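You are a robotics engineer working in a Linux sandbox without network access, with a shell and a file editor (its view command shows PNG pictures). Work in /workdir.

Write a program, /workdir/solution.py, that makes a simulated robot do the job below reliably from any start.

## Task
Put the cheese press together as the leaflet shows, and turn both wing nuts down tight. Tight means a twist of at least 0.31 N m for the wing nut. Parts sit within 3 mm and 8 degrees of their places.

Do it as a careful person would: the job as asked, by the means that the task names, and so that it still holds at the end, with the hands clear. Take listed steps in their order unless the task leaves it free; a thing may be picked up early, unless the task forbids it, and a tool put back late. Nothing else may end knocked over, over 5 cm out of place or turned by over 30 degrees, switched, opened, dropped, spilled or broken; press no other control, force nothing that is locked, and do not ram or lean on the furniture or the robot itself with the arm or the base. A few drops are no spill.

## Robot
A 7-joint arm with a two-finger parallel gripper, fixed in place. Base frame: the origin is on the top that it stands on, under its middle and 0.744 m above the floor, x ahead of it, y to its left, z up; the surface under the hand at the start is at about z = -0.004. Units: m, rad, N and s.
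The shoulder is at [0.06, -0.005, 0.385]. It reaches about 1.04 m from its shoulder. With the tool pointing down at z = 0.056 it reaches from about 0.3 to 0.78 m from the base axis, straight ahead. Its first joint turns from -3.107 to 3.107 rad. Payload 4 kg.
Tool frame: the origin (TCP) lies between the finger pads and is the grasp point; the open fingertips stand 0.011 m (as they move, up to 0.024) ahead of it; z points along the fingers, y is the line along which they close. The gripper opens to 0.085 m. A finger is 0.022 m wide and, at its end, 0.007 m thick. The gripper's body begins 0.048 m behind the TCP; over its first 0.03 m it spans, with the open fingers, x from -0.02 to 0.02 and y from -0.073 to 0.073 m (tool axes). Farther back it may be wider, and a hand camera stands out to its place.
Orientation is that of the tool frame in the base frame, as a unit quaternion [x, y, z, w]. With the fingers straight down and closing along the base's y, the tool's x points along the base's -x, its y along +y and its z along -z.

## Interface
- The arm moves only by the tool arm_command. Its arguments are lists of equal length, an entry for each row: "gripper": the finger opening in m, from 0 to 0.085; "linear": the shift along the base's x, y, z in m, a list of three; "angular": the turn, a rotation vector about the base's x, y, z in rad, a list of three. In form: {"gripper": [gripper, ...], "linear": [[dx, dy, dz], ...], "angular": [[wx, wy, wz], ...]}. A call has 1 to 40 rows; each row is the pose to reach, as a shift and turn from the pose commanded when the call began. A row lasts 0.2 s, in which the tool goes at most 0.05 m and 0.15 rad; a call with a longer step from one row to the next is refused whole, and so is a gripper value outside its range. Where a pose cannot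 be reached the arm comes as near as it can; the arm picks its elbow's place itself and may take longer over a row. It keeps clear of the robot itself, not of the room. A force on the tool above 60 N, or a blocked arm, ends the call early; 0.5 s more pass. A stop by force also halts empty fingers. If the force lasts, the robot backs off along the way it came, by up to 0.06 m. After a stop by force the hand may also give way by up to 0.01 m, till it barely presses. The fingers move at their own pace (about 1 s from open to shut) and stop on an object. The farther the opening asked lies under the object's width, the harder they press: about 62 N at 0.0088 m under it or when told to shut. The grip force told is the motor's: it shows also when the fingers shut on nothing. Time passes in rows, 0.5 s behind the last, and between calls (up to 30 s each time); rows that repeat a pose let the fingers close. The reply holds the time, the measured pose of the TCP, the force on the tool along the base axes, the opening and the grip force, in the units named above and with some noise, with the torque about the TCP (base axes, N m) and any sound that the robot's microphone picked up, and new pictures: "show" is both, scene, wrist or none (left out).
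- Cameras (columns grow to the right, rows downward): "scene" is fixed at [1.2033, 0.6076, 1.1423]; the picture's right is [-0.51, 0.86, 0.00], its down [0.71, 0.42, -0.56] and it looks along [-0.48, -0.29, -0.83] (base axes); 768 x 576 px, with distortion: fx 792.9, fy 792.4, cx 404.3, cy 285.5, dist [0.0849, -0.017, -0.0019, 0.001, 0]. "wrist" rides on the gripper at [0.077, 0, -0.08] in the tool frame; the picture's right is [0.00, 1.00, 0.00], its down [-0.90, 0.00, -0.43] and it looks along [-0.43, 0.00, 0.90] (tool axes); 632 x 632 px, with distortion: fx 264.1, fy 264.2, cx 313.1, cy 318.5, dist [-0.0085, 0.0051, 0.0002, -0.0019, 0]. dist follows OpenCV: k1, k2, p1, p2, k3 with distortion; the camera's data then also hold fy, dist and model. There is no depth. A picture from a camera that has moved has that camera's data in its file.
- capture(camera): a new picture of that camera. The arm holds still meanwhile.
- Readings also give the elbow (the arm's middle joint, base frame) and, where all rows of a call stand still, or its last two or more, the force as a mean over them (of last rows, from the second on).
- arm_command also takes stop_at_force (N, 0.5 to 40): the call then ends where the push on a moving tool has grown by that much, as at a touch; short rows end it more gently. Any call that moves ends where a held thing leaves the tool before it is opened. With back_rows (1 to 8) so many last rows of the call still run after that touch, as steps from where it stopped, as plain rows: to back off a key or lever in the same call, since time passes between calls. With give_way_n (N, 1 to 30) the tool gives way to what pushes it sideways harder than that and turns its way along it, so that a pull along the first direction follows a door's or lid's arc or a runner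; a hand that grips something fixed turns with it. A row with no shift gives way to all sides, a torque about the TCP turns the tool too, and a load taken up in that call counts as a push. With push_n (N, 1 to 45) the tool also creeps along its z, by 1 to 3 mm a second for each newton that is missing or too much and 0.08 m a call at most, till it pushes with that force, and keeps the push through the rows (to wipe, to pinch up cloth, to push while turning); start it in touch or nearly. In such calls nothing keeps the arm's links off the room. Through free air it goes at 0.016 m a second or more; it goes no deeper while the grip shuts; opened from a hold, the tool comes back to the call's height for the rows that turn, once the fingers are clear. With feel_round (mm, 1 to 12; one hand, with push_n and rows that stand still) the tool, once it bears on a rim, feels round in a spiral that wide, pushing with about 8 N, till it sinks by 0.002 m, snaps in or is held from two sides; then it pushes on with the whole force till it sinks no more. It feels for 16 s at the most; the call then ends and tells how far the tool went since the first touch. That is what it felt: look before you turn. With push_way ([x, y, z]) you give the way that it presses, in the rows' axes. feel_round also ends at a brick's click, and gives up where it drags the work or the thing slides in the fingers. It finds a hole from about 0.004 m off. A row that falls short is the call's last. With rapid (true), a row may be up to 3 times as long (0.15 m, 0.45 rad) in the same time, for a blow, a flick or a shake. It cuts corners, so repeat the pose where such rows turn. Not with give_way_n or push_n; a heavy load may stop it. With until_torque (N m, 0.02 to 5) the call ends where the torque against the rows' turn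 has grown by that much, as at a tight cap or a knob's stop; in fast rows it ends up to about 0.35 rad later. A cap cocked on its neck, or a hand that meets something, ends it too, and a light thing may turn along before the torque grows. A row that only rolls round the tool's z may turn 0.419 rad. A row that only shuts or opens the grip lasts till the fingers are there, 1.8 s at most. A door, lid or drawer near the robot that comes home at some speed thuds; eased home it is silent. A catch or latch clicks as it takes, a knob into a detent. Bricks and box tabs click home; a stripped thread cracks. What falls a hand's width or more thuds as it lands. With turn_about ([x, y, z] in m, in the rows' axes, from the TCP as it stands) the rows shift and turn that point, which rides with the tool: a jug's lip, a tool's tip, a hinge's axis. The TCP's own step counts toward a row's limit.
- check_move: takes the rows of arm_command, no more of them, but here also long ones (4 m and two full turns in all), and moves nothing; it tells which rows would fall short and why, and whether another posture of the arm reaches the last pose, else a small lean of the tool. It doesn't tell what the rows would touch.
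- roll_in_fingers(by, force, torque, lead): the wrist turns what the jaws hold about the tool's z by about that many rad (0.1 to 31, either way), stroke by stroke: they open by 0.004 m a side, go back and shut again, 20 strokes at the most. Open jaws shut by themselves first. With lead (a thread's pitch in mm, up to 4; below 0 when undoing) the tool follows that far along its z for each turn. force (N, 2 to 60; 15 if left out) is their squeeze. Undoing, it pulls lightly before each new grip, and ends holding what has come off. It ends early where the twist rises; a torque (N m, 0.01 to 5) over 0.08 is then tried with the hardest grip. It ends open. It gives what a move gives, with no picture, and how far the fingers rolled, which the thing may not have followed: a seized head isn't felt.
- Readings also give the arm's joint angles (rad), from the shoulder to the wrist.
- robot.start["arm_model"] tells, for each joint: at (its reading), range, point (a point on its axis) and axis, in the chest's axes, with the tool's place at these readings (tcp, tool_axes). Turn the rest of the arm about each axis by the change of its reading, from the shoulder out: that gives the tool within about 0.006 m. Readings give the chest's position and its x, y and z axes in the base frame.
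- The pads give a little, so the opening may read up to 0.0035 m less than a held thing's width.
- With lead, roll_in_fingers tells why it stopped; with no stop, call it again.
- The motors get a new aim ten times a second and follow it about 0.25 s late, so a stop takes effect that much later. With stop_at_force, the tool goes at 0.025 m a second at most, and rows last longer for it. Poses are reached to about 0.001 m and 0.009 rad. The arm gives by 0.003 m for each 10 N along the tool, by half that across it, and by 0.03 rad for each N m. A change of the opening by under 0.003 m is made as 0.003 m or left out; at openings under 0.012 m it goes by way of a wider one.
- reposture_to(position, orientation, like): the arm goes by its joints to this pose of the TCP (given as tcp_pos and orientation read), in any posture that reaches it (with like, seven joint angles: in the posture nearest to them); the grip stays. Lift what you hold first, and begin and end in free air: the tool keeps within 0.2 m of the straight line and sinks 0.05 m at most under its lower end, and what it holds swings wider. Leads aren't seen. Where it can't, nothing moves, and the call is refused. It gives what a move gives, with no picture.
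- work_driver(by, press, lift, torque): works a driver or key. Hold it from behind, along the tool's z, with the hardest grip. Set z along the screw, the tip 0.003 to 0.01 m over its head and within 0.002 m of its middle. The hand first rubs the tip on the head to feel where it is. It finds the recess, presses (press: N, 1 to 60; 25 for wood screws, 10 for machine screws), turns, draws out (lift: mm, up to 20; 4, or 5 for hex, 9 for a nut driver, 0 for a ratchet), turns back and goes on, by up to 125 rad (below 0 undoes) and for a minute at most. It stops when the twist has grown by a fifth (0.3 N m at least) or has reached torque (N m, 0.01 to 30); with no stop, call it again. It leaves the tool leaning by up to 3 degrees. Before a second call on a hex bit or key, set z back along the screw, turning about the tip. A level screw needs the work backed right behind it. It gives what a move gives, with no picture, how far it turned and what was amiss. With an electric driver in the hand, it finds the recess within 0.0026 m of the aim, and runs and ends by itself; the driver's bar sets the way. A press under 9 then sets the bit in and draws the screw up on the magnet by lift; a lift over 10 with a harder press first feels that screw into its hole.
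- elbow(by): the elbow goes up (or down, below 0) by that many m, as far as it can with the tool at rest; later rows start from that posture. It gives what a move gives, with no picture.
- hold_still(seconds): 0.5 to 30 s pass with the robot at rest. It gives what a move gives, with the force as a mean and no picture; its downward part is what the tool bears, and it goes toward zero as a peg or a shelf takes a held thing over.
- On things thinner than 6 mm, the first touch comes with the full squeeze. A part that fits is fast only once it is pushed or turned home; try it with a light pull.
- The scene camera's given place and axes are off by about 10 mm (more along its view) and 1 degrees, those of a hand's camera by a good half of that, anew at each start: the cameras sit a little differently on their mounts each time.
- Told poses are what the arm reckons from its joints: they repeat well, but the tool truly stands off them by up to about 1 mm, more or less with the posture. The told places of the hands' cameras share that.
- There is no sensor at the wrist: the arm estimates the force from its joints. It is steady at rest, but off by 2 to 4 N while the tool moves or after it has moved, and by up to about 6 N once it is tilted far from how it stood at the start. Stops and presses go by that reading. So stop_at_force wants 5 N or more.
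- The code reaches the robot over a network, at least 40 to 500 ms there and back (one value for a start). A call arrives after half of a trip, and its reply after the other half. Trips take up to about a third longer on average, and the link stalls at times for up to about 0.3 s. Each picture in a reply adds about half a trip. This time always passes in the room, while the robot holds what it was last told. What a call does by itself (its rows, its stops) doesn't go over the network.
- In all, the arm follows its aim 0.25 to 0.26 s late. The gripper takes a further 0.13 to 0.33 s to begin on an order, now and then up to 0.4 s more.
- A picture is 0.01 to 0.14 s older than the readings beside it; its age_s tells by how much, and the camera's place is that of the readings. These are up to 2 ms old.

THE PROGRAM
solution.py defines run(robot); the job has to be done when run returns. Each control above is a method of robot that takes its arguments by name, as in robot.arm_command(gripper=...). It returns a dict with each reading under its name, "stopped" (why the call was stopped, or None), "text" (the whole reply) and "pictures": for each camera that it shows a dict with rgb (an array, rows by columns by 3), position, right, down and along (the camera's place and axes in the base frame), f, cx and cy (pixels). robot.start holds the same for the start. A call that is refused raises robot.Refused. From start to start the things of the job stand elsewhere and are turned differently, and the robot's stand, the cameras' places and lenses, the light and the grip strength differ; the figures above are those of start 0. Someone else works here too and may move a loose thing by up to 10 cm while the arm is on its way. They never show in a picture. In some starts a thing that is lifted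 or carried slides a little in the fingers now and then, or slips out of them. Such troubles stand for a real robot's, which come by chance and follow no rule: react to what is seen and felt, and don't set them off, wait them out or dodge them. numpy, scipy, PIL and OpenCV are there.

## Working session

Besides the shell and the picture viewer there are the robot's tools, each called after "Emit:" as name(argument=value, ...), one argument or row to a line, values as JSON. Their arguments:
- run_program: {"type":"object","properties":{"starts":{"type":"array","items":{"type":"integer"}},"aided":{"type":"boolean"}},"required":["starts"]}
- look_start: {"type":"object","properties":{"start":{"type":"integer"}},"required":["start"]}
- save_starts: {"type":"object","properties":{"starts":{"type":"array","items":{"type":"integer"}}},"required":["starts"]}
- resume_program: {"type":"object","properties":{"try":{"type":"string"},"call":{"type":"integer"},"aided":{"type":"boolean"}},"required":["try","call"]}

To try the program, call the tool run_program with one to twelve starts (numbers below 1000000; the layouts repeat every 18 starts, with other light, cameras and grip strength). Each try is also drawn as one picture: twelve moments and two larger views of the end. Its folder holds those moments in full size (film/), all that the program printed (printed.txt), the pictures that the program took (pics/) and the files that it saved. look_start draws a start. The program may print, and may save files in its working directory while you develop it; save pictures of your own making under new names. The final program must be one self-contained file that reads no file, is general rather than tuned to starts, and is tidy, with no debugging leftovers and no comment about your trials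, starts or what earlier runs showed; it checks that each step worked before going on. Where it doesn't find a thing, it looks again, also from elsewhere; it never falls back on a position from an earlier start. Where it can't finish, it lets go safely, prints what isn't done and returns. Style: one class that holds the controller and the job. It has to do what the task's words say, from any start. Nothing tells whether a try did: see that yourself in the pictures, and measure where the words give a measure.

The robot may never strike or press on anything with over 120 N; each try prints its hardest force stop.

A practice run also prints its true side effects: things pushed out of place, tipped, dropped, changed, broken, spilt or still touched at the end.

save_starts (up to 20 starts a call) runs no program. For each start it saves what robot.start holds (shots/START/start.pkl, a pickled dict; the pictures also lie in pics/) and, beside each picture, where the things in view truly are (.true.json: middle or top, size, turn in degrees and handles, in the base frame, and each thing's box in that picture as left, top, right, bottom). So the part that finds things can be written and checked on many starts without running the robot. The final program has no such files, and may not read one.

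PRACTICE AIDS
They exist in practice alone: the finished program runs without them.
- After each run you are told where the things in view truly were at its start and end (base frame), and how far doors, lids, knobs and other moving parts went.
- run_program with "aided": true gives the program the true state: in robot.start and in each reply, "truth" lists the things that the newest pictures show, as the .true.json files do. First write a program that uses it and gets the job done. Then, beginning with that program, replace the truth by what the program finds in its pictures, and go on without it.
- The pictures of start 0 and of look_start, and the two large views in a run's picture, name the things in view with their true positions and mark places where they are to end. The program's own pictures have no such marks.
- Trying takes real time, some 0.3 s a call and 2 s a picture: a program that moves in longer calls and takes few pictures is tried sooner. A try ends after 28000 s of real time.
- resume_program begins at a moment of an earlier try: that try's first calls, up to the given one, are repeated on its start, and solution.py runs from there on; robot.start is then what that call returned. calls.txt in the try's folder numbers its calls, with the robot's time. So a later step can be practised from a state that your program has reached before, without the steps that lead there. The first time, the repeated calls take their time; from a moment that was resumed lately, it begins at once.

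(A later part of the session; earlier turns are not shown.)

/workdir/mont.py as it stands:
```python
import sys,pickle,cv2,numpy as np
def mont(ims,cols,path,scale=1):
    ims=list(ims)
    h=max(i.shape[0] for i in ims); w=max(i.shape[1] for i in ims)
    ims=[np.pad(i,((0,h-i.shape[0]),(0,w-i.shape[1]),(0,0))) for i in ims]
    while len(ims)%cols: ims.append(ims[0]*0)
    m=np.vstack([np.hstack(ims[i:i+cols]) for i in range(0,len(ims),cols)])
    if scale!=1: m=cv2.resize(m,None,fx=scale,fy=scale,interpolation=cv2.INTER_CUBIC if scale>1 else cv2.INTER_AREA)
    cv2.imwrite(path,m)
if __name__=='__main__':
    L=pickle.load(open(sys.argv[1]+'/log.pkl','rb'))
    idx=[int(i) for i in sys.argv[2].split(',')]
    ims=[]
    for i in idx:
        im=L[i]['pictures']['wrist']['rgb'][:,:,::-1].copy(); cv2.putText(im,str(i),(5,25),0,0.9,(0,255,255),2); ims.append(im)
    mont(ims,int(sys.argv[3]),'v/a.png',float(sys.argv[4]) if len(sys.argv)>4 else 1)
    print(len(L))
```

```bash
cd /workdir && cat src/10_geom.py src/20_shapes.py devtail.py devopts.py
```

```text
import itertools
from types import SimpleNamespace as Record

import cv2
import numpy as np
from scipy.optimize import least_squares
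from scipy.spatial.transform import Rotation

MM = 0.001
X, Y, Z = np.eye(3)


# ---------------------------------------------------------------------------------------------
# Small geometry helpers
# ---------------------------------------------------------------------------------------------

def norm(v):
    return np.linalg.norm(v, axis=-1)


def unit(v):
    v = np.asarray(v, float)
    return v / np.maximum(norm(v), 1e-12)[..., None]


def wrap(angle):
    return (angle + np.pi) % (2 * np.pi) - np.pi


def rot(vector):
    return Rotation.from_rotvec(vector).as_matrix()


def rotvec(matrix):
    return Rotation.from_matrix(matrix).as_rotvec()


def heading(angle):
    return np.array([np.cos(angle), np.sin(angle), 0.0])


def bearing(v):
    return np.arctan2(v[..., 1], v[..., 0])


def at_height(p, z):
    return np.array([p[0], p[1], z])


def flat(v):
    return v * np.array([1.0, 1.0, 0.0])


def pointing_down(yaw):
    """Tool axes with the fingers straight down and the hand camera on the side of yaw."""
    return rot(Z * yaw) @ np.diag([1.0, -1.0, -1.0])


def tilt_of(axes):
    return np.arccos(np.clip(axes[..., 2, 2], -1, 1))


# ---------------------------------------------------------------------------------------------
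# The parts' shapes, in mm at unit scale, with the origin in the middle of the underside.
# A shape is a table of edge samples: point, tangent, the normals of the two faces that meet
# there, and a radius, which is not zero where the edge is the outline of a round side.
# ---------------------------------------------------------------------------------------------

ROD_SPAN = 89.8
ROD_TOP = 200.4
ROD_RADIUS = 4.5
PLATE = (237.0, 142.0, 33.0)
PAN_FLOOR = 3.8
WING = [(9.3, 2.8), (20.7, 8.8), (22.0, 17.0), (20.6, 21.8), (14.0, 22.7), (12.3, 21.0), (8.2, 12.0)]


def edge_rows(points, tangents, face_a, face_b, radius=0.0):
    n = len(points)
    columns = [np.broadcast_to(c, (n, 3)) for c in (points, tangents, face_a, face_b)]
    return np.column_stack(columns + [np.broadcast_to(radius, n)])


def ring(radius, z, seen='above', x=0.0):
    """A level circle; seen names the faces that meet in it."""
    angles = np.linspace(0, 2 * np.pi, int(np.clip(radius * 2.4, 20, 72)), endpoint=False)
    out = np.column_stack([np.cos(angles), np.sin(angles), 0 * angles])
    faces = {'above': (Z, out), 'below': (-Z, out), 'top': (Z, Z), 'bottom': (-Z, -Z),
             'outside': (out, out), 'behind': (-out, -out)}[seen]
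    return edge_rows(out * radius + [x, 0, z], np.cross(Z, out), *faces)


def flank(radius_low, z_low, radius_high, z_high, x=0.0, spacing=3.0):
    """The two outlines of a round side."""
    t = np.linspace(0.08, 0.92, max(3, int((z_high - z_low) / spacing)))
    points = np.outer(z_low + t * (z_high - z_low), Z) + x * X
    radius = radius_low + t * (radius_high - radius_low)
    return np.vstack([edge_rows(points, Z, Z, Z, sign * radius) for sign in (1, -1)])


def segment(a, b, face_a, face_b, spacing):
    a, b = np.array(a, float), np.array(b, float)
    n = max(1, round(norm(b - a) / spacing))
    return edge_rows(a + np.outer((np.arange(n) + 0.5) / n, b - a), unit(b - a), face_a, face_b)


def slab(length, width, height, corner, spacing):
    rows = []
    for out, along, reach, half in ((X, Y, length, width), (Y, X, width, length)):
        for side in (out, -out):
            a, b = (side * reach / 2 + along * k * (half / 2 - corner) for k in (-1, 1))
            step = min(spacing, half / 9)
            rows += [segment(a + Z * height, b + Z * height, Z, side, step),
                     segment(a, b, side, side, 2 * step)]
    return np.vstack(rows)


def wings():
    rows = []
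    for side, face in itertools.product((1, -1), (Y, -Y)):
        corners = [np.array([side * x, 0, z]) + 1.7 * face for x, z in WING]
        for a, b in zip(corners, corners[1:]):
            rim = unit(np.cross(Y, b - a)) * side
            rows.append(segment(a, b, face, rim, 2.2))
    return np.vstack(rows)


def rods():
    return np.vstack([part for x in (-ROD_SPAN, ROD_SPAN) for part in (
        ring(ROD_RADIUS - 0.45, ROD_TOP, x=x),
        flank(ROD_RADIUS, ROD_TOP - 20, ROD_RADIUS, ROD_TOP - 1, x, 2.0),
        flank(ROD_RADIUS, 45, ROD_RADIUS, ROD_TOP - 20, x, 9.0))])


def holes(height):
    return [ring(5.4, height, x=x) for x in (-ROD_SPAN, ROD_SPAN)]


def kind(edges, radius, height, length=0.0, seat=0.0, entry=ROD_TOP, rests=(0,)):
    """radius: half the width; length: for long parts; seat: its underside's height in the press;
    entry: the height from which it is guided there; rests: the tilts at which it may lie about."""
    return Record(edges=np.vstack(edges), radius=radius, height=height, length=length, seat=seat,
                  entry=entry, rests=np.radians(rests))


KINDS = {
    'stand': kind([slab(*PLATE, 8, 8), ring(61.5, PLATE[2]), rods()], PLATE[1] / 2, PLATE[2], PLATE[0]),
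    'pan': kind([ring(60.5, 19.0), ring(58.2, 19.0), ring(50.3, 8.8), ring(60.5, 0.5, 'outside')],
                60.5, 19.3, seat=29.5, entry=33.0),
    'mould': kind([ring(47.3, 68.4), ring(45.0, 68.4), ring(47.3, 1.0, 'outside'),
                   flank(47.3, 2, 47.3, 66, spacing=5)], 47.3, 68.4, seat=33.3, entry=38.3),
    'follower': kind([ring(43.6, 7.8), ring(12.0, 50.3), ring(14.2, 47.3, 'outside'),
                      flank(14.2, 10, 14.2, 47)], 43.6, 50.3, seat=37.3, entry=101.7),
    'pusher': kind([ring(21.8, 75.3), ring(6.3, 84.5), ring(21.8, 1.0, 'outside'),
                    flank(21.8, 2, 21.8, 74, spacing=4)], 21.8, 84.5, seat=45.5, entry=87.6, rests=(0, 90)),
    'pressure bar': kind([slab(218, 32.3, 17.3, 4, 6), ring(8.3, 17.4), *holes(17.4)],
                         16.15, 17.3, 218, seat=120.8),
    'top bar': kind([slab(210, 24.6, 9.4, 4, 6), *holes(9.4)], 12.3, 9.4, 210, seat=176.3),
    'spring': kind([ring(8.7, 35.0, 'behind'), ring(8.7, 3.2, 'outside'), flank(8.6, 2, 8.6, 36, spacing=1.2)],
                   8.8, 38.2, seat=138.1, rests=(0, 90)),
    'nut': kind([ring(8.0, 12.0), ring(4.8, 12.0, 'top'), flank(9.4, 0, 8.0, 12), wings(),
                 ring(9.4, 0.2, 'below'), ring(4.8, 0.2, 'bottom')],
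                9.5, 22.7, 44, seat=194.2, rests=(0, 119)),
    'collar': kind([ring(11.3, 8.3), ring(5.3, 8.3), ring(11.2, 0.3, 'outside')], 11.3, 8.5, seat=185.7),
}


def make_part(name, p, axes, scale):
    return Record(name=name, p=np.array(p, float), R=np.array(axes, float), scale=scale, score=0.0)


def posed(part, p, axes=None):
    return make_part(part.name, p, part.R if axes is None else axes, part.scale)


def outline(part):
    """Points on the part's edges, from its origin in its own axes (m)."""
    edges = KINDS[part.name].edges
    return edges[edges[:, 12] == 0, :3] * part.scale * MM


def resting(name, tilt, floor, scale):
    """A part at x = y = 0 that rests on the floor, tilted about its x."""
    part = make_part(name, Z * floor, rot(X * tilt), scale)
    if tilt:
        part.p[2] -= (outline(part) @ part.R[2]).min()
    return part


def middle_of(part):
    return part.p + part.R[:, 2] * KINDS[part.name].height * part.scale * MM / 2


def is_upright(part):
    return tilt_of(part.R) < 0.5


def has_heading(part):
    """Whether a turn about the vertical shows."""
    return KINDS[part.name].length > 0 or not is_upright(part)


# ===== development only =====
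import pickle, time, sys, os, traceback, functools
np.set_printoptions(precision=4, suppress=True, linewidth=200)
NAMES={'cheese press stand':'stand','whey pan':'pan','cheese mould':'mould','follower disc':'follower','pusher block':'pusher','pressure bar':'pressure bar','top bar':'top bar','coil spring':'spring','thrust collar':'collar','wing nut':'nut','cheese press leaflet':'leaflet'}
STD=['stopped','text','time','tcp_pos','orientation','contact_force','mean force','torque','width','grip_force','joint angles','elbow',"joints allow a turn about the tool's z of",'chest position','chest axes','truth','pictures','taken']
class Spy:
    def __init__(s, robot):
        s._r=robot; s.start=robot.start; s.Refused=robot.Refused; s.n=0; s.truth=robot.start.get('truth',[]); s.calls=open('dev_calls.txt','w'); s.views=[]; s.t=0
    def __getattr__(s, name):
        f=getattr(s._r, name)
        def g(**k):
            s.n+=1
            try: r=f(**k)
            except s.Refused as e:
                say('REFUSED', name, e); raise
            if r.get('pictures'): s.truth=r.get('truth',[])
            extra={a:b for a,b in r.items() if a not in STD and not a.startswith('stopped in')}
            opt={a:b for a,b in k.items() if a not in ('gripper','linear','angular')}
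            s.t=r.get('time',s.t)
            if 'tcp_pos' in r:
                print(s.n,name,len(k.get('gripper',[])),opt,'t',r['time'],r['tcp_pos'],'F',r.get('mean force',r['contact_force']),'T',r['torque'],'w',r['width'],r['grip_force'],'q',np.round(r['joint angles'],2),(r['stopped'] or '')[:70],extra or '',file=s.calls,flush=True)
            if extra and name=='arm_command' and (list(extra)!=['heard'] or True) and not opt.get('push_n'): say('   !',str(extra)[:250])
            if r['stopped'] and 'as much as was asked' not in r['stopped'] and not opt.get('until_torque'): say('   ! STOP',r['stopped'][:200])
            return r
        return g
SPY=None
def say(*a): print('[%d]'%SPY.n,*a,flush=True)
def desc(p): return '%s %s yaw %.0f tilt %.0f sc %.2f'%(p.name,np.round(middle_of(p)*1000,1),np.degrees(bearing(p.R[:,0])),np.degrees(tilt_of(p.R)),p.score)
def vs_truth(p):
    T=[o for o in SPY.truth if NAMES[o['name']]==p.name]
    if not T: return ''
    o=min(T,key=lambda o:norm(middle_of(p)-o['centre'])); return '(err %s tilt %s)'%(np.round((middle_of(p)-o['centre'])*1000,1),o['tilt'])
def hook(name, before=None, after=None):
    f=getattr(CheesePress,name)
    @functools.wraps(f)
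    def g(self,*a,**k):
        if before: before(self,*a,**k)
        r=f(self,*a,**k)
        if after: after(self,r,*a,**k)
        return r
    setattr(CheesePress,name,g)
def state(s): return {k:v for k,v in vars(s).items() if k not in ('robot','reply','grip_view')}
def checkpoint(s,*a,**k):
    pickle.dump(state(s),open('ck_%d.pkl'%(SPY.n+BASE_CALL),'wb'))
def keep(s,v):
    who=[f.name for f in traceback.extract_stack() if f.name not in ('g','keep')][-1]
    cv2.imwrite('v%04d.png'%SPY.n,v.rgb[:,:,::-1])
    SPY.views.append(dict(n=SPY.n,who=who,K=v.K,told=v.told,tool=v.tool,opening=v.opening,mount=s.mount,truth=SPY.truth,held=s.held,hold=s.hold,stand=s.stand,loose=list(s.loose),fitted=list(s.fitted)))
def hold_desc(h,part):
    a=part.R@h.R; return 'direct %s lean %.0f skew %.0f yaw %.0f p %s'%(h.direct,np.degrees(np.arcsin(a[2,0])),np.degrees(np.arcsin(a[2,1])),np.degrees(bearing(a[:,0])),np.round(h.p*1000,1))
hook('look',after=keep)
hook('get_bearings',after=lambda s,r:say('mount',np.round(s.mount*1000,1),'table %.4f scale %.3f'%(s.table,s.stand.scale),desc(s.stand),'leaflet',len(s.scenery)>2,'scores',[(p.name[:3],round(p.score,2)) for p in s.loose]))
hook('find',after=lambda s,r,*a:say('found',desc(r[0]),vs_truth(r[0])))
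hook('survey',before=lambda s:say('SURVEY'),after=lambda s,r:say('   ',[desc(p) for p in s.loose]))
hook('pick_up',before=lambda s,part,hold,v:say('  pick',hold_desc(hold,part)),after=lambda s,r,part,hold,v:say('  held w %.1f (%.1f) hold %s q %s'%(s.width*1000,hold.width*1000,np.round(s.hold.p*1000,1),np.round(s.joints,2))))
hook('set_down',before=lambda s,spot:say('  set down',desc(spot)))
hook('aim',after=lambda s,r,*a:say('  aim',np.round(r[0]*1000,1),'stand',np.round(s.stand.p[:2]*1000,1),'%.2f deg sc %.2f'%(np.degrees(bearing(s.stand.R[:,0])),s.stand.score),'q',np.round(s.joints,2)))
hook('lower',after=lambda s,r,p,*a:say('  lowered: off',np.round((s.p-p)*1000,1)))
hook('fit_part',before=lambda s,*a:(say('=====',a,'t',SPY.t),checkpoint(s)))
BASE_CALL=0; RESUME=None
exec(open('/workdir/devopts.py').read())
def run(robot):
    global SPY
    SPY=Spy(robot); job=CheesePress(SPY); t=time.time()
    if RESUME:
        vars(job).update(pickle.load(open(RESUME,'rb'))); job.note(robot.start)
    try: main(job)
    except KeyboardInterrupt: checkpoint(job); say('halted')
    finally:
        pickle.dump(SPY.views,open('views.pkl','wb')); say('end t',SPY.t,'real %.0f'%(time.time()-t))
def main(job): job.assemble()
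```

```bash
cd /workdir && cat src/30_vision.py src/45_find.py
```

```text
# ---------------------------------------------------------------------------------------------
# Pictures from the hand camera
# ---------------------------------------------------------------------------------------------

def fingertip(opening):
    """How far the fingertips stand ahead of the TCP; they swing on a parallelogram."""
    return np.sqrt(0.0568 ** 2 - (opening / 2 - 0.00544) ** 2) - 0.0325


def told_pose(picture):
    axes = np.array([picture['right'], picture['down'], picture['along']], float).T
    return np.array(picture['position'], float), Rotation.from_matrix(axes).as_matrix()


def make_view(picture, tool, opening, mount):
    """An undistorted picture with its camera; tool is the TCP's (position, axes)."""
    matrix = np.array([[picture['f'], 0, picture['cx']],
                       [0, picture.get('fy', picture['f']), picture['cy']], [0, 0, 1.0]])
    rgb = picture['rgb']
    maps = cv2.initUndistortRectifyMap(matrix, np.array(picture.get('dist', [0.0] * 5), float), None,
                                       matrix, rgb.shape[1::-1], cv2.CV_32FC1)
    rgb = cv2.remap(rgb, *maps, cv2.INTER_CUBIC, borderMode=cv2.BORDER_REPLICATE)
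    view = Record(rgb=rgb, K=matrix, told=told_pose(picture), tool=tool, opening=opening)
    remount(view, mount)
    return view


def mounted(told, mount):
    """The camera's pose: the told one, corrected by a shift and a turn in its own axes."""
    return told[0] + told[1] @ mount[:3], told[1] @ rot(mount[3:])


def remount(view, mount):
    view.p, view.R = mounted(view.told, mount)
    view.free = beside_gripper(view)
    view.cache = {}


def beside_gripper(view):
    """Mask of the pixels that the gripper doesn't cover."""
    p, axes = view.tool
    half, tip = view.opening / 2, fingertip(view.opening)
    pad = [(0.0115, half - 0.0007, tip + 0.0007), (0.0115, half + 0.009, tip + 0.0007),
           (0.0115, half - 0.0007, tip - 0.04), (0.0115, half + 0.016, tip - 0.04)]
    links = [(0.02, half + 0.002, tip - 0.037), (0.02, half + 0.03, tip - 0.037),
             (0.02, 0.076, tip - 0.075), (0.02, 0.004, -0.06), (0.02, 0.076, -0.09)]
    body = [(0.032, 0.04, -0.047), (0.032, -0.04, -0.047), (0.04, 0.04, -0.1), (0.04, -0.04, -0.1)]
    mask = np.zeros(view.rgb.shape[:2], np.uint8)
    mask[3:-3, 3:-3] = 1
    for corners, side in itertools.product((pad, links, body), (1, -1)):
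        points = np.vstack([np.array(corners) * [front, side, 1] for front in (1, -1)])
        hull = cv2.convexHull(project(view, p + points @ axes.T).round().astype(np.int32))
        cv2.fillConvexPoly(mask, hull, 0)
    return cv2.erode(mask, np.ones((3, 3), np.uint8))


def hide(view, points):
    """Takes what the points enclose out of the view's usable pixels."""
    hull = cv2.convexHull(project(view, points).round().astype(np.int32))
    cv2.fillConvexPoly(view.free, hull, 0)
    cv2.polylines(view.free, [hull], True, 0, 7)


def project(view, points):
    c = (points - view.p) @ view.R
    return c[..., :2] / np.maximum(c[..., 2:], 0.005) * view.K.diagonal()[:2] + view.K[:2, 2]


def sample(image, uv):
    """Bilinear samples at a 2-d array of pixel positions."""
    uv = uv.astype(np.float32)
    return cv2.remap(image, uv[..., 0], uv[..., 1], cv2.INTER_LINEAR)


def tones(view, channel):
    """The picture in which edges are sought: its colours, or just how red it is."""
    if channel not in view.cache:
        image = np.sqrt(view.rgb.astype(np.float32) * 255)
        if channel == 'red':
            r, g, _ = cv2.split(cv2.GaussianBlur(view.rgb.astype(np.float32), (0, 0), 0.7))
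            image = np.clip((r - g) / (r + g + 10), 0.06, 0.38) * 420
            image = cv2.morphologyEx(image, cv2.MORPH_CLOSE, cv2.getStructuringElement(cv2.MORPH_ELLIPSE, (5, 5)))
        view.cache[channel] = cv2.GaussianBlur(image, (0, 0), 0.7)
    return view.cache[channel]


def gradient_tensor(image):
    gx, gy = (np.atleast_3d(cv2.Scharr(image, -1, *order, scale=1 / 32)) for order in ((1, 0), (0, 1)))
    return cv2.merge([np.einsum('ijk,ijk->ij', a, b) for a, b in ((gx, gx), (gx, gy), (gy, gy))])


def level_warp(view, image, corner, step, size, z, flags=cv2.INTER_LINEAR):
    """The picture laid on the level plane z: columns run along x, rows along y."""
    plane = np.column_stack([X * step, Y * step, at_height(corner, z) - view.p])
    return cv2.warpPerspective(image, view.K @ view.R.T @ plane, (size, size),
                               flags=flags | cv2.WARP_INVERSE_MAP)


# ---------------------------------------------------------------------------------------------
# Where the hand camera truly sits, from the same marks seen in several pictures
# ---------------------------------------------------------------------------------------------

def landmarks(view):
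    """Rays (camera axes) and descriptors of the marks in a picture, found as seen from above."""
    size, step = 800, view.p[2] / view.K[0, 0]
    corner = view.p + flat(view.R[:, 2]) * 0.2 * view.p[2] - step * size / 2
    grey = level_warp(view, cv2.cvtColor(view.rgb, cv2.COLOR_RGB2GRAY), corner, step, size, 0, cv2.INTER_CUBIC)
    mask = level_warp(view, cv2.erode(view.free, np.ones((15, 15), np.uint8)), corner, step, size, 0)
    sift = cv2.SIFT_create(1500, contrastThreshold=0.015, enable_precise_upscale=True)
    keys, descriptors = sift.detectAndCompute(grey, mask)
    spots = np.array([(*key.pt, 0) for key in keys]).reshape(-1, 3) * step + flat(corner)
    return unit((spots - view.p) @ view.R), descriptors


def matched_rays(views):
    marks = [landmarks(view) for view in views]
    pairs = []
    for (a, (rays_a, marks_a)), (b, (rays_b, marks_b)) in itertools.combinations(zip(views, marks), 2):
        if norm(a.p - b.p) > 0.03 and min(len(rays_a), len(rays_b)) > 10:
            best = [m for m, second in cv2.BFMatcher().knnMatch(marks_a, marks_b, k=2)
                    if m.distance < 0.75 * second.distance]
            if best:
                pairs.append((a, b, rays_a[[m.queryIdx for m in best]], rays_b[[m.trainIdx for m in best]]))
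    return pairs


def ray_misses(mount, pairs):
    """By how many pixels the two rays to each mark pass each other."""
    misses = []
    for a, b, rays_a, rays_b in pairs:
        (pa, axes_a), (pb, axes_b) = mounted(a.told, mount), mounted(b.told, mount)
        da, db = rays_a @ axes_a.T, rays_b @ axes_b.T
        na, nb = np.cross(pb - pa, da), np.cross(pb - pa, db)
        misses.append(a.K[0, 0] * np.sum(na * db, 1) / np.hypot(norm(na), norm(nb)))
    return np.concatenate(misses)


def solve_mount(pairs):
    mount = np.zeros(6)
    for tolerance in (5, 1.5, 0.4):
        mount = least_squares(ray_misses, mount, args=(pairs,), loss='cauchy', f_scale=tolerance,
                              x_scale=0.01).x
    return mount


def triangulated(pairs):
    points = []
    for a, b, rays_a, rays_b in pairs:
        da, db = rays_a @ a.R.T, rays_b @ b.R.T
        across = np.cross(da, db)
        sine = np.maximum(norm(across), 1e-6)
        depth = np.sum(np.cross(b.p - a.p, db) * across, 1) / sine ** 2
        good = (sine > 0.15) & (np.abs(across @ (b.p - a.p)) / sine < 0.002) & (depth > 0.05)
        points.append((a.p + da * depth[:, None])[good])
    return np.vstack(points)


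# ---------------------------------------------------------------------------------------------
# Finding a shape in pictures and fitting its pose
# ---------------------------------------------------------------------------------------------

def channel_of(name):
    return 'red' if name == 'spring' else 'colour'


def visible_edges(part, eye, edges=None):
    """Points and tangents (base frame) of the part's edges that face a camera at eye."""
    edges = KINDS[part.name].edges if edges is None else edges
    size = part.scale * MM
    sight = (eye - part.p) @ part.R / size - edges[:, :3]
    radius = edges[:, 12:]
    span = np.maximum(norm(sight[:, :2])[:, None], 1e-6)
    toward, sine = sight * [1, 1, 0] / span, np.clip(radius / span, -1, 1)
    points = edges[:, :3] + radius * (toward * sine + np.cross(Z, toward) * np.sqrt(1 - sine ** 2))
    facing = np.maximum(np.sum(edges[:, 6:9] * sight, 1), np.sum(edges[:, 9:12] * sight, 1)) > 0
    shown = np.where(radius[:, 0] == 0, facing, np.abs(sine[:, 0]) < 0.7)
    return part.p + points[shown] @ part.R.T * size, edges[shown, 3:6] @ part.R.T


def edge_offsets(view, part, reach, edges=None):
    """For each visible edge sample: its point, its normal in the picture, and the offset and
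    strength (0 to 1) of the likeliest picture edge within reach pixels along that normal."""
    channel = channel_of(part.name)
    if (channel, 'tensor') not in view.cache:
        view.cache[channel, 'tensor'] = gradient_tensor(tones(view, channel))
    points, tangents = visible_edges(part, view.p, edges)
    uv = project(view, points)
    shown = sample(view.free, uv[None])[0] > 0 if len(uv) else np.zeros(0, bool)
    if not shown.any():
        return None
    points, uv = points[shown], uv[shown]
    tx, ty = unit(project(view, points + 1e-4 * tangents[shown]) - uv).T[:, :, None]
    normal = np.column_stack([-ty, tx])
    steps = np.arange(-reach - 0.5, reach + 0.75, 0.5)
    xx, xy, yy = np.moveaxis(sample(view.cache[channel, 'tensor'], uv[:, None] + normal[:, None] * steps[:, None]), 2, 0)
    slope = np.sqrt(np.maximum((xx - yy) * (ty * ty - tx * tx) - 4 * xy * tx * ty, 0))
    before, here, after = slope[:, :-2], slope[:, 1:-1], slope[:, 2:]
    strength = here / (here + 5) * (here >= before) * (here > after)
    rows = np.arange(len(uv))
    best = np.argmax(strength * np.exp(-(steps[1:-1] / reach) ** 2), 1)
    curve = np.minimum((before + after - 2 * here)[rows, best], -1e-6)
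    offset = steps[1:-1][best] + np.clip(0.25 * (before - after)[rows, best] / curve, -0.25, 0.25)
    return points, normal, offset, strength[rows, best]


def fit(part, views, freedom, reaches=(4, 3, 2, 2, 1.5, 1.5), edges=None):
    """A copy of the part, moved onto the edges in the pictures.  Each row of freedom is a
    motion that it may make: shift (3), turn about its origin (3) and change of scale (1)."""
    part = Record(**vars(part))
    freedom = np.array(freedom, float).reshape(-1, 7)
    for reach in reaches:
        slopes, misses = [], []
        for view in views:
            found = edge_offsets(view, part, reach, edges)
            if found is None:
                continue
            points, normal, offset, strength = found
            uv, arm = project(view, points), points - part.p
            pull = np.column_stack([np.sum((project(view, points + 1e-5 * axis) - uv) * normal, 1) * 1e5
                                    for axis in (X, Y, Z)])
            weight = strength / np.sqrt(1 + (2.5 * offset / reach) ** 2)
            slopes.append(np.column_stack([pull, np.cross(arm, pull), np.sum(pull * arm, 1)]) * weight[:, None])
            misses.append(offset * weight)
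        if not slopes:
            break
        slope = np.vstack(slopes) @ freedom.T
        damping = np.diag(freedom ** 2 @ ([1 / 0.003 ** 2] * 3 + [1 / 0.1 ** 2] * 3 + [1 / 0.02 ** 2]))
        move = np.linalg.solve(slope.T @ slope + damping, slope.T @ np.concatenate(misses)) @ freedom
        part.p, part.R, part.scale = part.p + move[:3], rot(move[3:6]) @ part.R, part.scale * (1 + move[6])
    part.score = support(part, views, edges)
    return part


def support(part, views, edges=None):
    """How well the pictures bear out the part's edges, from 0 to 1."""
    found = [f for f in (edge_offsets(view, part, 1.5, edges) for view in views) if f is not None]
    if sum(len(f[2]) for f in found) < 12:
        return 0.0
    return float(np.mean(np.concatenate([f[3] * np.exp(-(f[2] / 1.2) ** 2) for f in found])))


SHIFT_X, SHIFT_Y, SHIFT_Z, TURN_X, TURN_Y, TURN_Z, GROW = np.eye(7)
ON_TABLE = [SHIFT_X, SHIFT_Y, TURN_Z]


def make_map(views, centre, half, step):
    return Record(views=views, corner=flat(centre) - [half, half, 0], step=step,
                  size=int(2 * half / step) + 1, levels={})


def edge_level(chart, z, channel):
    """Level edges at height z on which the pictures agree: the double-angle direction, by strength."""
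    if (z, channel) not in chart.levels:
        total, seen = 0, 0
        for view in chart.views:
            blur = 0.45 * chart.step * view.K[0, 0] / max(view.p[2] - z, 0.05)
            image = cv2.GaussianBlur(tones(view, channel), (0, 0), blur)
            where = (chart.corner, chart.step, chart.size, z)
            xx, xy, yy = cv2.split(gradient_tensor(level_warp(view, image, *where)))
            shown = cv2.erode(level_warp(view, view.free, *where, cv2.INTER_NEAREST), np.ones((3, 3), np.uint8))
            cells = np.arange(chart.size, dtype=np.float32) * chart.step
            away = (cells + chart.corner[0] - view.p[0]) ** 2 + ((cells + chart.corner[1] - view.p[1]) ** 2)[:, None]
            weight = (shown / (1 + away / (view.p[2] - z) ** 2) ** 2).astype(np.float32)
            total = total + np.array([yy - xx, -2 * xy]) * (weight / (xx + yy + 30))
            seen = seen + weight
        chart.levels[z, channel] = total / (seen + 0.15)
    return chart.levels[z, channel]


def candidates(chart, model, turns, count):
    """The places and turns (about z) at which the model, kept at its height, fits the chart best."""
    points, tangents = visible_edges(model, model.p + Z * 5 + X * 0.001)
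    keep = (np.abs(tangents[:, 2]) < 0.7) & (points[:, 2] - model.p[2] < 0.1)
    every = max(1, keep.sum() // 70)
    points, tangents = points[keep][::every], tangents[keep][::every]
    heights = [round(z / 0.004) * 0.004 for z in points[:, 2]]
    rim = int(norm(points[:, :2] - model.p[:2]).max() / chart.step) + 2
    levels = {z: np.pad(edge_level(chart, z, channel_of(model.name)), ((0, 0), (rim, rim), (rim, rim)))
              for z in set(heights)}
    n = chart.size
    best, best_turn = np.full((n, n), -np.inf, np.float32), np.zeros((n, n))
    for turn in turns:
        cells = np.round((points - model.p) @ rot(Z * turn).T / chart.step).astype(int) + rim
        angles = 2 * (np.arctan2(tangents[:, 1], tangents[:, 0]) + turn)
        score = np.zeros((n, n), np.float32)
        for (i, j, _), z, angle in zip(cells, heights, angles):
            for layer, share in zip(levels[z], (np.cos(angle), np.sin(angle))):
                cv2.scaleAdd(layer[j:j + n, i:i + n], share, score, score)
        best_turn[score > best] = turn
        np.maximum(best, score, out=best)
    apart = 2 * int(0.008 / chart.step) + 1
    rows, columns = np.nonzero((best == cv2.dilate(best, np.ones((apart, apart), np.uint8))) & (best > 0))
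    order = np.argsort(-best[rows, columns])[:count]
    return [make_part(model.name, at_height(chart.corner + np.array([i, j, 0]) * chart.step, model.p[2]),
                      rot(Z * best_turn[j, i]) @ model.R, model.scale)
            for j, i in zip(rows[order], columns[order])]



# ---------------------------------------------------------------------------------------------
# Finding the things on the table
# ---------------------------------------------------------------------------------------------

def best_views(views, point, count=6):
    """The nearest views that show the point."""
    showing = [view for view in views if sample(view.free, project(view, point)[None, None])[0, 0]]
    return sorted(showing, key=lambda view: norm(view.p - point))[:count]


def refit(part, views):
    """The part, moved level onto its edges in the pictures."""
    freedom = [SHIFT_X, SHIFT_Y] + [TURN_Z] * has_heading(part)
    return fit(part, best_views(views, middle_of(part)), freedom)


def find_stand(views, centre, half):
    """The stand, which also tells the table's height and the size of all parts."""
    chart = make_map(views, centre, half, 0.004)
    guesses = [guess for table, scale in itertools.product((-0.01, 0.005), (0.94, 0.98, 1.02, 1.06))
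               for guess in candidates(chart, resting('stand', 0, table, scale), np.arange(0, np.pi, 0.035), 1)]
    freedom = [SHIFT_X, SHIFT_Y, SHIFT_Z, TURN_Z, GROW]
    return max((fit(guess, views, freedom, (5, 4, 3, 3, 2, 2, 1.5, 1.5, 1.5)) for guess in guesses),
               key=lambda stand: stand.score)


def is_taken(part, bodies):
    """Whether the part would stand in or right above one of the solids."""
    spec, middle = KINDS[part.name], middle_of(part)
    column = np.linspace(at_height(middle, part.p[2] + 0.001), middle - Z * 0.001, 3)
    return any(distance(body, column).min() < min(0.7 * spec.radius * MM, 0.012) for body in bodies)


def sightings(name, chart, floor, scale, bodies):
    """Where parts of that name may lie on a floor, best first."""
    spec, found = KINDS[name], []
    for tilt in spec.rests:
        model = resting(name, tilt, floor, scale)
        step = chart.step / (0.5 * max(spec.length, spec.height) * MM)
        turns = np.arange(0, 2 * np.pi if tilt else np.pi, step) if has_heading(model) else [0]
        guesses = [guess for guess in candidates(chart, model, turns, 40) if not is_taken(guess, bodies)]
        found += [refit(guess, chart.views) for guess in guesses[:6]]
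    return sorted(found, key=lambda part: -part.score)
```

```bash
cd /workdir && cat src/40_space.py src/47_grips.py dev.py; ls runs runs/011_start10 | head -80
```

```text
# ---------------------------------------------------------------------------------------------
# Room and reach
# ---------------------------------------------------------------------------------------------

SHOULDER = np.array([0.06, 0.0, 0.385])
UPPER_ARM, FOREARM, HAND = 0.421, 0.314, 0.309
REACH = (0.25, 0.724)           # the wrist's distance from the shoulder
ROLL_RANGE = 2.7                # the hand's roll either way from "camera facing outward"
WRIST_BEND = 1.9


def solid(p, axes, half=(0.0, 0.0), radius=0.0, z=(0.0, 0.0), wall=None):
    """An upright prism in its own axes: a rectangle grown by radius, or just a wall along its rim."""
    return Record(p=p, R=axes, half=np.array(half), radius=radius, z=z, wall=wall)


def solids_of(part):
    spec, k = KINDS[part.name], part.scale * MM

    def post(radius, low, high, x=0.0, wall=None):
        return solid(part.p + part.R[:, 0] * x * k, part.R, radius=radius * k, z=(low * k, high * k), wall=wall)

    def block(length, width, low, high):
        return solid(part.p, part.R, (length * k / 2, width * k / 2), z=(low * k, high * k))

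    if part.name == 'stand':
        return [block(PLATE[0], PLATE[1], 0, PLATE[2])] + [post(ROD_RADIUS, 0, ROD_TOP, x) for x in (-ROD_SPAN, ROD_SPAN)]
    if part.name in ('pan', 'mould'):
        return [post(spec.radius - 1.15, 0, spec.height, wall=1.15 * k)]
    if part.name == 'follower':
        return [post(spec.radius, 0, 8), post(14.2, 0, spec.height)]
    if part.name == 'pusher':
        return [post(spec.radius, 0, 75.3), post(7.7, 0, spec.height)]
    if part.name == 'nut':
        return [post(spec.radius, 0, 12), block(spec.length, 3.4, 5, spec.height)]
    if spec.length:
        return [block(spec.length, 2 * spec.radius, 0, spec.height)]
    return [post(spec.radius, 0, spec.height)]


def distance(body, points, filled=False):
    """Signed distance of points from a solid."""
    local = (points - body.p) @ body.R
    over = np.abs(local[..., :2]) - body.half
    side = norm(np.maximum(over, 0)) + np.minimum(over.max(-1), 0) - body.radius
    if body.wall and not filled:
        side = np.abs(side) - body.wall
    end = np.maximum(body.z[0] - local[..., 2], local[..., 2] - body.z[1])
    return np.hypot(np.maximum(side, 0), np.maximum(end, 0)) + np.minimum(np.maximum(side, end), 0)


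def hand_spheres(opening):
    """Spheres (x, y, z, radius; tool axes) that fill the fingers, the gripper, its camera and the wrist."""
    half, tip = opening / 2, fingertip(opening)
    finger = [(x, half + r, tip - back, r) for back, r in ((0.0035, 0.0035), (0.01, 0.0038), (0.018, 0.0048),
                                                           (0.027, 0.006), (0.037, 0.007))
              for x in (r - 0.011, 0, 0.011 - r)]
    link = np.linspace((half + 0.016, tip - 0.049, 0.009), (0.052 + 0.11 * opening, -0.07, 0.013), 5)
    finger += [(x, *row) for row in link for x in (-0.007, 0.007)]
    body = [(0, y, -0.068, 0.02) for y in (-0.03, 0, 0.03)] + [(0, 0, -0.1, 0.04), (0, 0, -0.125, 0.042)]
    body += [(0, 0, z, 0.046) for z in np.linspace(-0.15, -HAND, 6)]
    body += [(0.05, 0, -0.115, 0.022)] + [(0.08, y, -0.094, 0.023) for y in (-0.01, 0.01)]
    return np.vstack([finger, np.array(finger) * [1, -1, 1, 1], body])


def clearance(p, axes, spheres, bodies, table):
    """For tool poses, the least room between the solids and the spheres (tool axes) or the forearm."""
    p, axes = p.reshape(-1, 3), axes.reshape(-1, 3, 3)
    wrist = wrist_of(p, axes)
    forearm = np.linspace(wrist, elbow_of(wrist), 5, axis=1)
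    centres = np.concatenate([p[:, None] + spheres[:, :3] @ axes.transpose(0, 2, 1), forearm], 1)
    radii = np.concatenate([spheres[:, 3], np.full(5, 0.06)])
    room = (centres[..., 2] - radii - table)[:, radii > 0.008].min(1)
    for body in bodies:
        near = distance(body, p) < HAND + FOREARM
        room[near] = np.minimum(room[near], (distance(body, centres[near]) - radii).min(1))
    return room


def wrist_of(p, axes):
    return p - HAND * axes[..., 2]


def elbow_of(wrist):
    """The elbow's highest place for a place of the wrist."""
    span = np.clip(norm(wrist - SHOULDER), *REACH)[..., None]
    toward = unit(wrist - SHOULDER)
    along = (UPPER_ARM ** 2 - FOREARM ** 2 + span ** 2) / (2 * span)
    return SHOULDER + toward * along + unit(Z - toward * toward[..., 2:]) * np.sqrt(UPPER_ARM ** 2 - along ** 2)


def roll_of(p, axes):
    """About what the last joint reads at this pose."""
    x, z = axes[..., 0], axes[..., 2]
    camera_side = x + z * x[..., 2:] / (1 - z[..., 2:])
    return wrap(bearing(camera_side) - bearing(wrist_of(p, axes) - SHOULDER))


def reachable(p, axes):
    wrist = wrist_of(p, axes)
    span = norm(wrist - SHOULDER)
    bend = np.arccos(np.clip(np.sum(unit(wrist - elbow_of(wrist)) * axes[..., 2], -1), -1, 1))
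    return (REACH[0] <= span) & (span <= REACH[1]) & (bend < WRIST_BEND) & (np.abs(roll_of(p, axes)) <= ROLL_RANGE)


def within_reach(p, axes):
    """The place nearest to p, at the same height, that the tool reaches with these axes."""
    offset = wrist_of(p, axes) - SHOULDER
    low, high = (np.sqrt(max(r ** 2 - offset[2] ** 2, 0.04)) for r in REACH)
    return p + unit(flat(offset)) * (np.clip(norm(offset[:2]), low, high) - norm(offset[:2]))


def line_between(start, end, step=0.04, turn=0.12):
    """Poses from start to end along a straight line, by the shortest turn."""
    shift, vector = end[0] - start[0], rotvec(end[1] @ start[1].T)
    n = max(1, int(np.ceil(max(norm(shift) / step, norm(vector) / turn))))
    return [(start[0] + shift * f, rot(vector * f) @ start[1]) for f in np.arange(1, n + 1) / n]


def swing_between(start, end, roll_now, step=0.035, turn=0.11):
    """Poses from start to end round the robot's base, rolling the way that the last joint allows."""
    a, b = start[0] - flat(SHOULDER), end[0] - flat(SHOULDER)
    sweep = wrap(bearing(b) - bearing(a))
    quaternion = Rotation.from_matrix(end[1] @ start[1].T).as_quat()
    yaw = wrap(2 * np.arctan2(quaternion[2], quaternion[3]))
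    yaw += 2 * np.pi * round((roll_of(*end) - roll_now - yaw + sweep) / (2 * np.pi))
    lean = rotvec(end[1] @ start[1].T @ rot(-Z * yaw))
    length = norm(b - a) + abs(sweep) ** 2 * 0.2
    n = max(1, int(np.ceil(max(length / step, (abs(yaw) + norm(lean)) / turn))))
    poses = []
    for f in np.arange(1, n + 1) / n:
        out = norm(a[:2]) + f * (norm(b[:2]) - norm(a[:2]))
        p = flat(SHOULDER) + heading(bearing(a) + f * sweep) * out + Z * (a[2] + f * (b[2] - a[2]))
        axes = rot(lean * f) @ rot(Z * yaw * f) @ start[1]
        poses.append((within_reach(p, axes), axes))
    return poses


def leaflet_solid(points, table):
    """The standing leaflet and the space behind it, from the marks found on its sloping face."""
    points = points[(points[:, 2] > table + 0.02) & (points[:, 2] < table + 0.32) & (norm(points[:, :2]) < 1.2)]
    if len(points) < 40:
        return None
    random, best = np.random.default_rng(0), np.zeros(len(points), bool)
    for a, b, c in points[random.integers(len(points), size=(600, 3))]:
        normal = unit(np.cross(b - a, c - a))
        on_it = np.abs((points - a) @ normal) < 0.004
        if 0.15 < abs(normal[2]) < 0.85 and on_it.sum() > best.sum():
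            best = on_it
    if best.sum() < 30:
        return None
    face = points[best]
    middle = np.median(face, 0)
    face = face[norm(face - middle) < 0.3]
    normal = np.linalg.svd(face - face.mean(0), full_matrices=False)[2][2]
    normal = normal * np.sign(normal[2])
    along = unit(np.cross(Z, normal))
    axes = np.column_stack([along, np.cross(normal, along), normal])
    left, right = np.percentile((face - middle) @ along, (1, 99))
    low, high = ((z - middle[2]) / axes[2, 1] for z in (table - 0.02, table + 0.275))
    centre = middle + axes @ [(left + right) / 2, (low + high) / 2, np.mean((face - middle) @ normal)]
    return solid(centre, axes, (max((right - left) / 2 + 0.03, 0.22), (high - low) / 2), z=(-0.15, 0.002))



# ---------------------------------------------------------------------------------------------
# Ways to hold a part.  A hold is the tool's pose in the part's axes, with the fingers' openings.
# ---------------------------------------------------------------------------------------------

def grip(width, touch, tips=0.0, out=0.0, play=0.007, squeeze=0.01):
    """In mm at unit scale: the width held, the height of the touch, that of the fingertips (0: down
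    to what the part lies on) and, for a pinched wall, its distance from the axis.  In m: the open
    fingers' play on each side and how far under the width they are told to shut."""
    return Record(width=width, touch=touch, tips=tips, out=out, play=play, squeeze=squeeze)


GRIPS = {
    'pan': grip(2.3, 15, 10.5, out=59.35),
    'mould': grip(2.3, 58, 46, out=46.15),
    'follower': grip(28.4, 41, 30),
    'pusher': grip(43.6, 62, 50),
    'pressure bar': grip(32.3, 10),
    'top bar': grip(24.6, 6),
    'spring': grip(17.4, 25, 16, squeeze=0.006),
    'nut': grip(44, 17, 5, play=0.005),
    'collar': grip(22.6, 5.5),
}
RIGHTING_LEAN = np.radians(40)      # how far the hand can lean to its camera's side near the table


def tool_pose(p, axes, hold):
    """The tool's pose, or poses, for a part at p and axes that is held in this way."""
    return p + axes @ hold.p, axes @ hold.R


def part_pose(p, axes, hold):
    """The held part's position and axes for a pose of the tool."""
    part_axes = axes @ hold.R.T
    return p - part_axes @ hold.p, part_axes


def taken_at(hold, part, p, axes):
    """The same grip, with the tool at p and axes."""
    return Record(**{**vars(hold), 'p': (p - part.p) @ part.R, 'R': part.R.T @ axes})


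def make_hold(part, floor, touch, axes):
    """The hold in which the pads, with these tool axes, cover the point of touch as well as may be."""
    spec, k = GRIPS[part.name], part.scale * MM
    width, low = spec.width * k, not (spec.tips and is_upright(part))
    spare = 0.0005 if not is_upright(part) or abs(axes[2, 1]) > 0.01 else 0.0015
    lowest = floor + spare if low else part.p[2] + spec.tips * k
    height = touch[2] - lowest - (width / 2 + 0.007) * abs(axes[2, 1])
    margin = min(0.011, 0.5 * max(height, 0.002) / max(abs(axes[2, 0]), 1e-6))
    depth = min((height - margin * abs(axes[2, 0])) / -axes[2, 2], 0.014)
    p = touch + axes[:, 2] * (depth - fingertip(width)) + axes[:, 0] * np.sign(axes[2, 0]) * (0.011 - margin)
    hold = Record(width=width, open=width + 2 * spec.play, shut=max(width - spec.squeeze, 0.0),
                  above_floor=spare if low and depth < 0.014 else None)
    return taken_at(hold, part, p, axes)


def either_way(*values):
    return [0] + [sign * value for value in values for sign in (1, -1)]


def righting_tilt(hold):
    """The tilt that is left when a part in this hold is set down as upright as the hand allows."""
    lean = np.arctan2(hold.R[1, 2], -hold.R[2, 2])
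    return np.clip(lean, -RIGHTING_LEAN, RIGHTING_LEAN) - lean


def holds(part, floor):
    """All ways to take the part.  A direct one serves to fit it or, if it lies on its side, to stand
    it up; the others only serve to bring it to a better place."""
    spec, k = GRIPS[part.name], part.scale * MM
    is_bar, is_nut, upright = part.name.endswith('bar'), part.name == 'nut', is_upright(part)
    yaws = np.arange(0, 2 * np.pi, np.pi / 12)
    if has_heading(part):
        yaws = bearing(part.R[:, 0]) + np.array([0, np.pi]) + (0 if is_bar else np.pi / 2)
    leans = either_way(8, 16, 24, 32) if upright else either_way(15, 30, 50, 58, 65)
    skews = either_way(4, 9, 14) if has_heading(part) else [0]
    shifts = either_way(40, 75) if is_bar else {spec.out, -spec.out}
    found = []
    for yaw, lean, skew, shift in itertools.product(yaws, np.radians(leans), np.radians(skews), shifts):
        down = pointing_down(yaw)
        touch = part.p + k * (part.R[:, 2] * spec.touch + down[:, 0 if is_bar else 1] * shift)
        hold = make_hold(part, floor, touch, down @ rot(Y * lean) @ rot(X * skew))
        hold.direct = not (skew or is_bar and shift or is_nut and upright and lean)
        hold.cost = 2 * abs(lean) + 6 * abs(skew) + 0.008 * abs(shift) * is_bar
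        if not upright:
            left = abs(righting_tilt(hold))
            hold.direct &= left < (0.55 if is_nut else 0.05)
            hold.cost = 3 * left if hold.direct else hold.cost
        hold.cost += 0 if hold.direct else 2.5
        found.append(hold)
    return found
import glob,pickle,time,sys,json
for _f in sorted(glob.glob('/workdir/src/*.py')): exec(compile(open(_f).read(),_f,'exec'))
from mont import mont
np.set_printoptions(precision=4,suppress=True,linewidth=170)
NAMES={'cheese press stand':'stand','whey pan':'pan','cheese mould':'mould','follower disc':'follower','pusher block':'pusher','pressure bar':'pressure bar','top bar':'top bar','coil spring':'spring','thrust collar':'collar','wing nut':'nut','cheese press leaflet':'leaflet'}
def view_of(r,mount):
    return make_view(r['pictures']['wrist'],(np.array(r['tcp_pos']),Rotation.from_quat(r['orientation']).as_matrix()),r['width'],mount)
def calib(vs):
    pairs=matched_rays(vs); m=solve_mount(pairs)
    for v in vs: remount(v,m)
    return m,pairs
def overlay(v,part,half=None,k=None,edges=None):
    P,T=visible_edges(part,v.p,edges); uv=project(v,P); ok=sample(v.free,uv[None])[0]>0
    c=(uv.min(0)+uv.max(0))/2; half=half or int(min(316,np.ptp(uv,axis=0).max()*0.6+6)); k=k or 160/half
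    M=np.array([[k,0,k*(half-c[0])],[0,k,k*(half-c[1])]])
    im=cv2.warpAffine(v.rgb[:,:,::-1],M,(int(2*half*k),)*2,flags=cv2.INTER_CUBIC)
    for u,o in zip(uv@M[:,:2].T+M[:,2],ok): cv2.circle(im,tuple(np.round(u*8).astype(int)),9,(0,255,0) if o else (255,0,255),-1,cv2.LINE_AA,3)
    cv2.putText(im,'%s %.2f'%(part.name,part.score),(4,16),0,0.55,(0,255,255),2)
    return im
def truth_of(L):
    out=[]
    for r in L:
        for o in r.get('truth',[]):
            if not any(o['name']==t['name'] and norm(np.array(o['centre'])-t['centre'])<0.01 for t in out): out.append(o)
    return out
def load_views(d):
    out={}
    for r in pickle.load(open(f'/workdir/runs/{d}/views.pkl','rb')):
        v=Record(rgb=cv2.imread(f'/workdir/runs/{d}/v%04d.png'%r['n'])[:,:,::-1].copy(),K=r['K'],told=r['told'],tool=r['tool'],opening=r['opening'],info=Record(**r))
        out[r['n']]=v
    m=list(out.values())[-1].info.mount
    for v in out.values(): remount(v,m)
    return out
runs:
002_start0
003_start0
004_start8
005_start10
006_start10
007_start10
009_start7
010_start0
010_start11
010_start17
010_start2
010_start4
010_start8
011_start10

runs/011_start10:
calls.txt
ck_126.pkl
ck_161.pkl
ck_193.pkl
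ck_61.pkl
ck_95.pkl
dev_calls.txt
film
film.png
pics
printed.txt
solution.py
v0004.png
v0006.png
v0008.png
v0010.png
v0012.png
v0014.png
v0016.png
v0018.png
v0020.png
v0022.png
v0024.png
v0026.png
v0028.png
v0030.png
v0032.png
v0034.png
v0036.png
v0038.png
v0040.png
v0052.png
v0059.png
v0061.png
v0063.png
v0065.png
v0067.png
v0078.png
v0081.png
v0088.png
v0097.png
v0099.png
v0101.png
v0112.png
v0115.png
v0119.png
v0128.png
v0130.png
v0132.png
v0143.png
v0146.png
v0153.png
v0163.png
v0165.png
v0167.png
v0178.png
v0181.png
v0188.png
v0195.png
v0197.png
v0199.png
views.pkl
```

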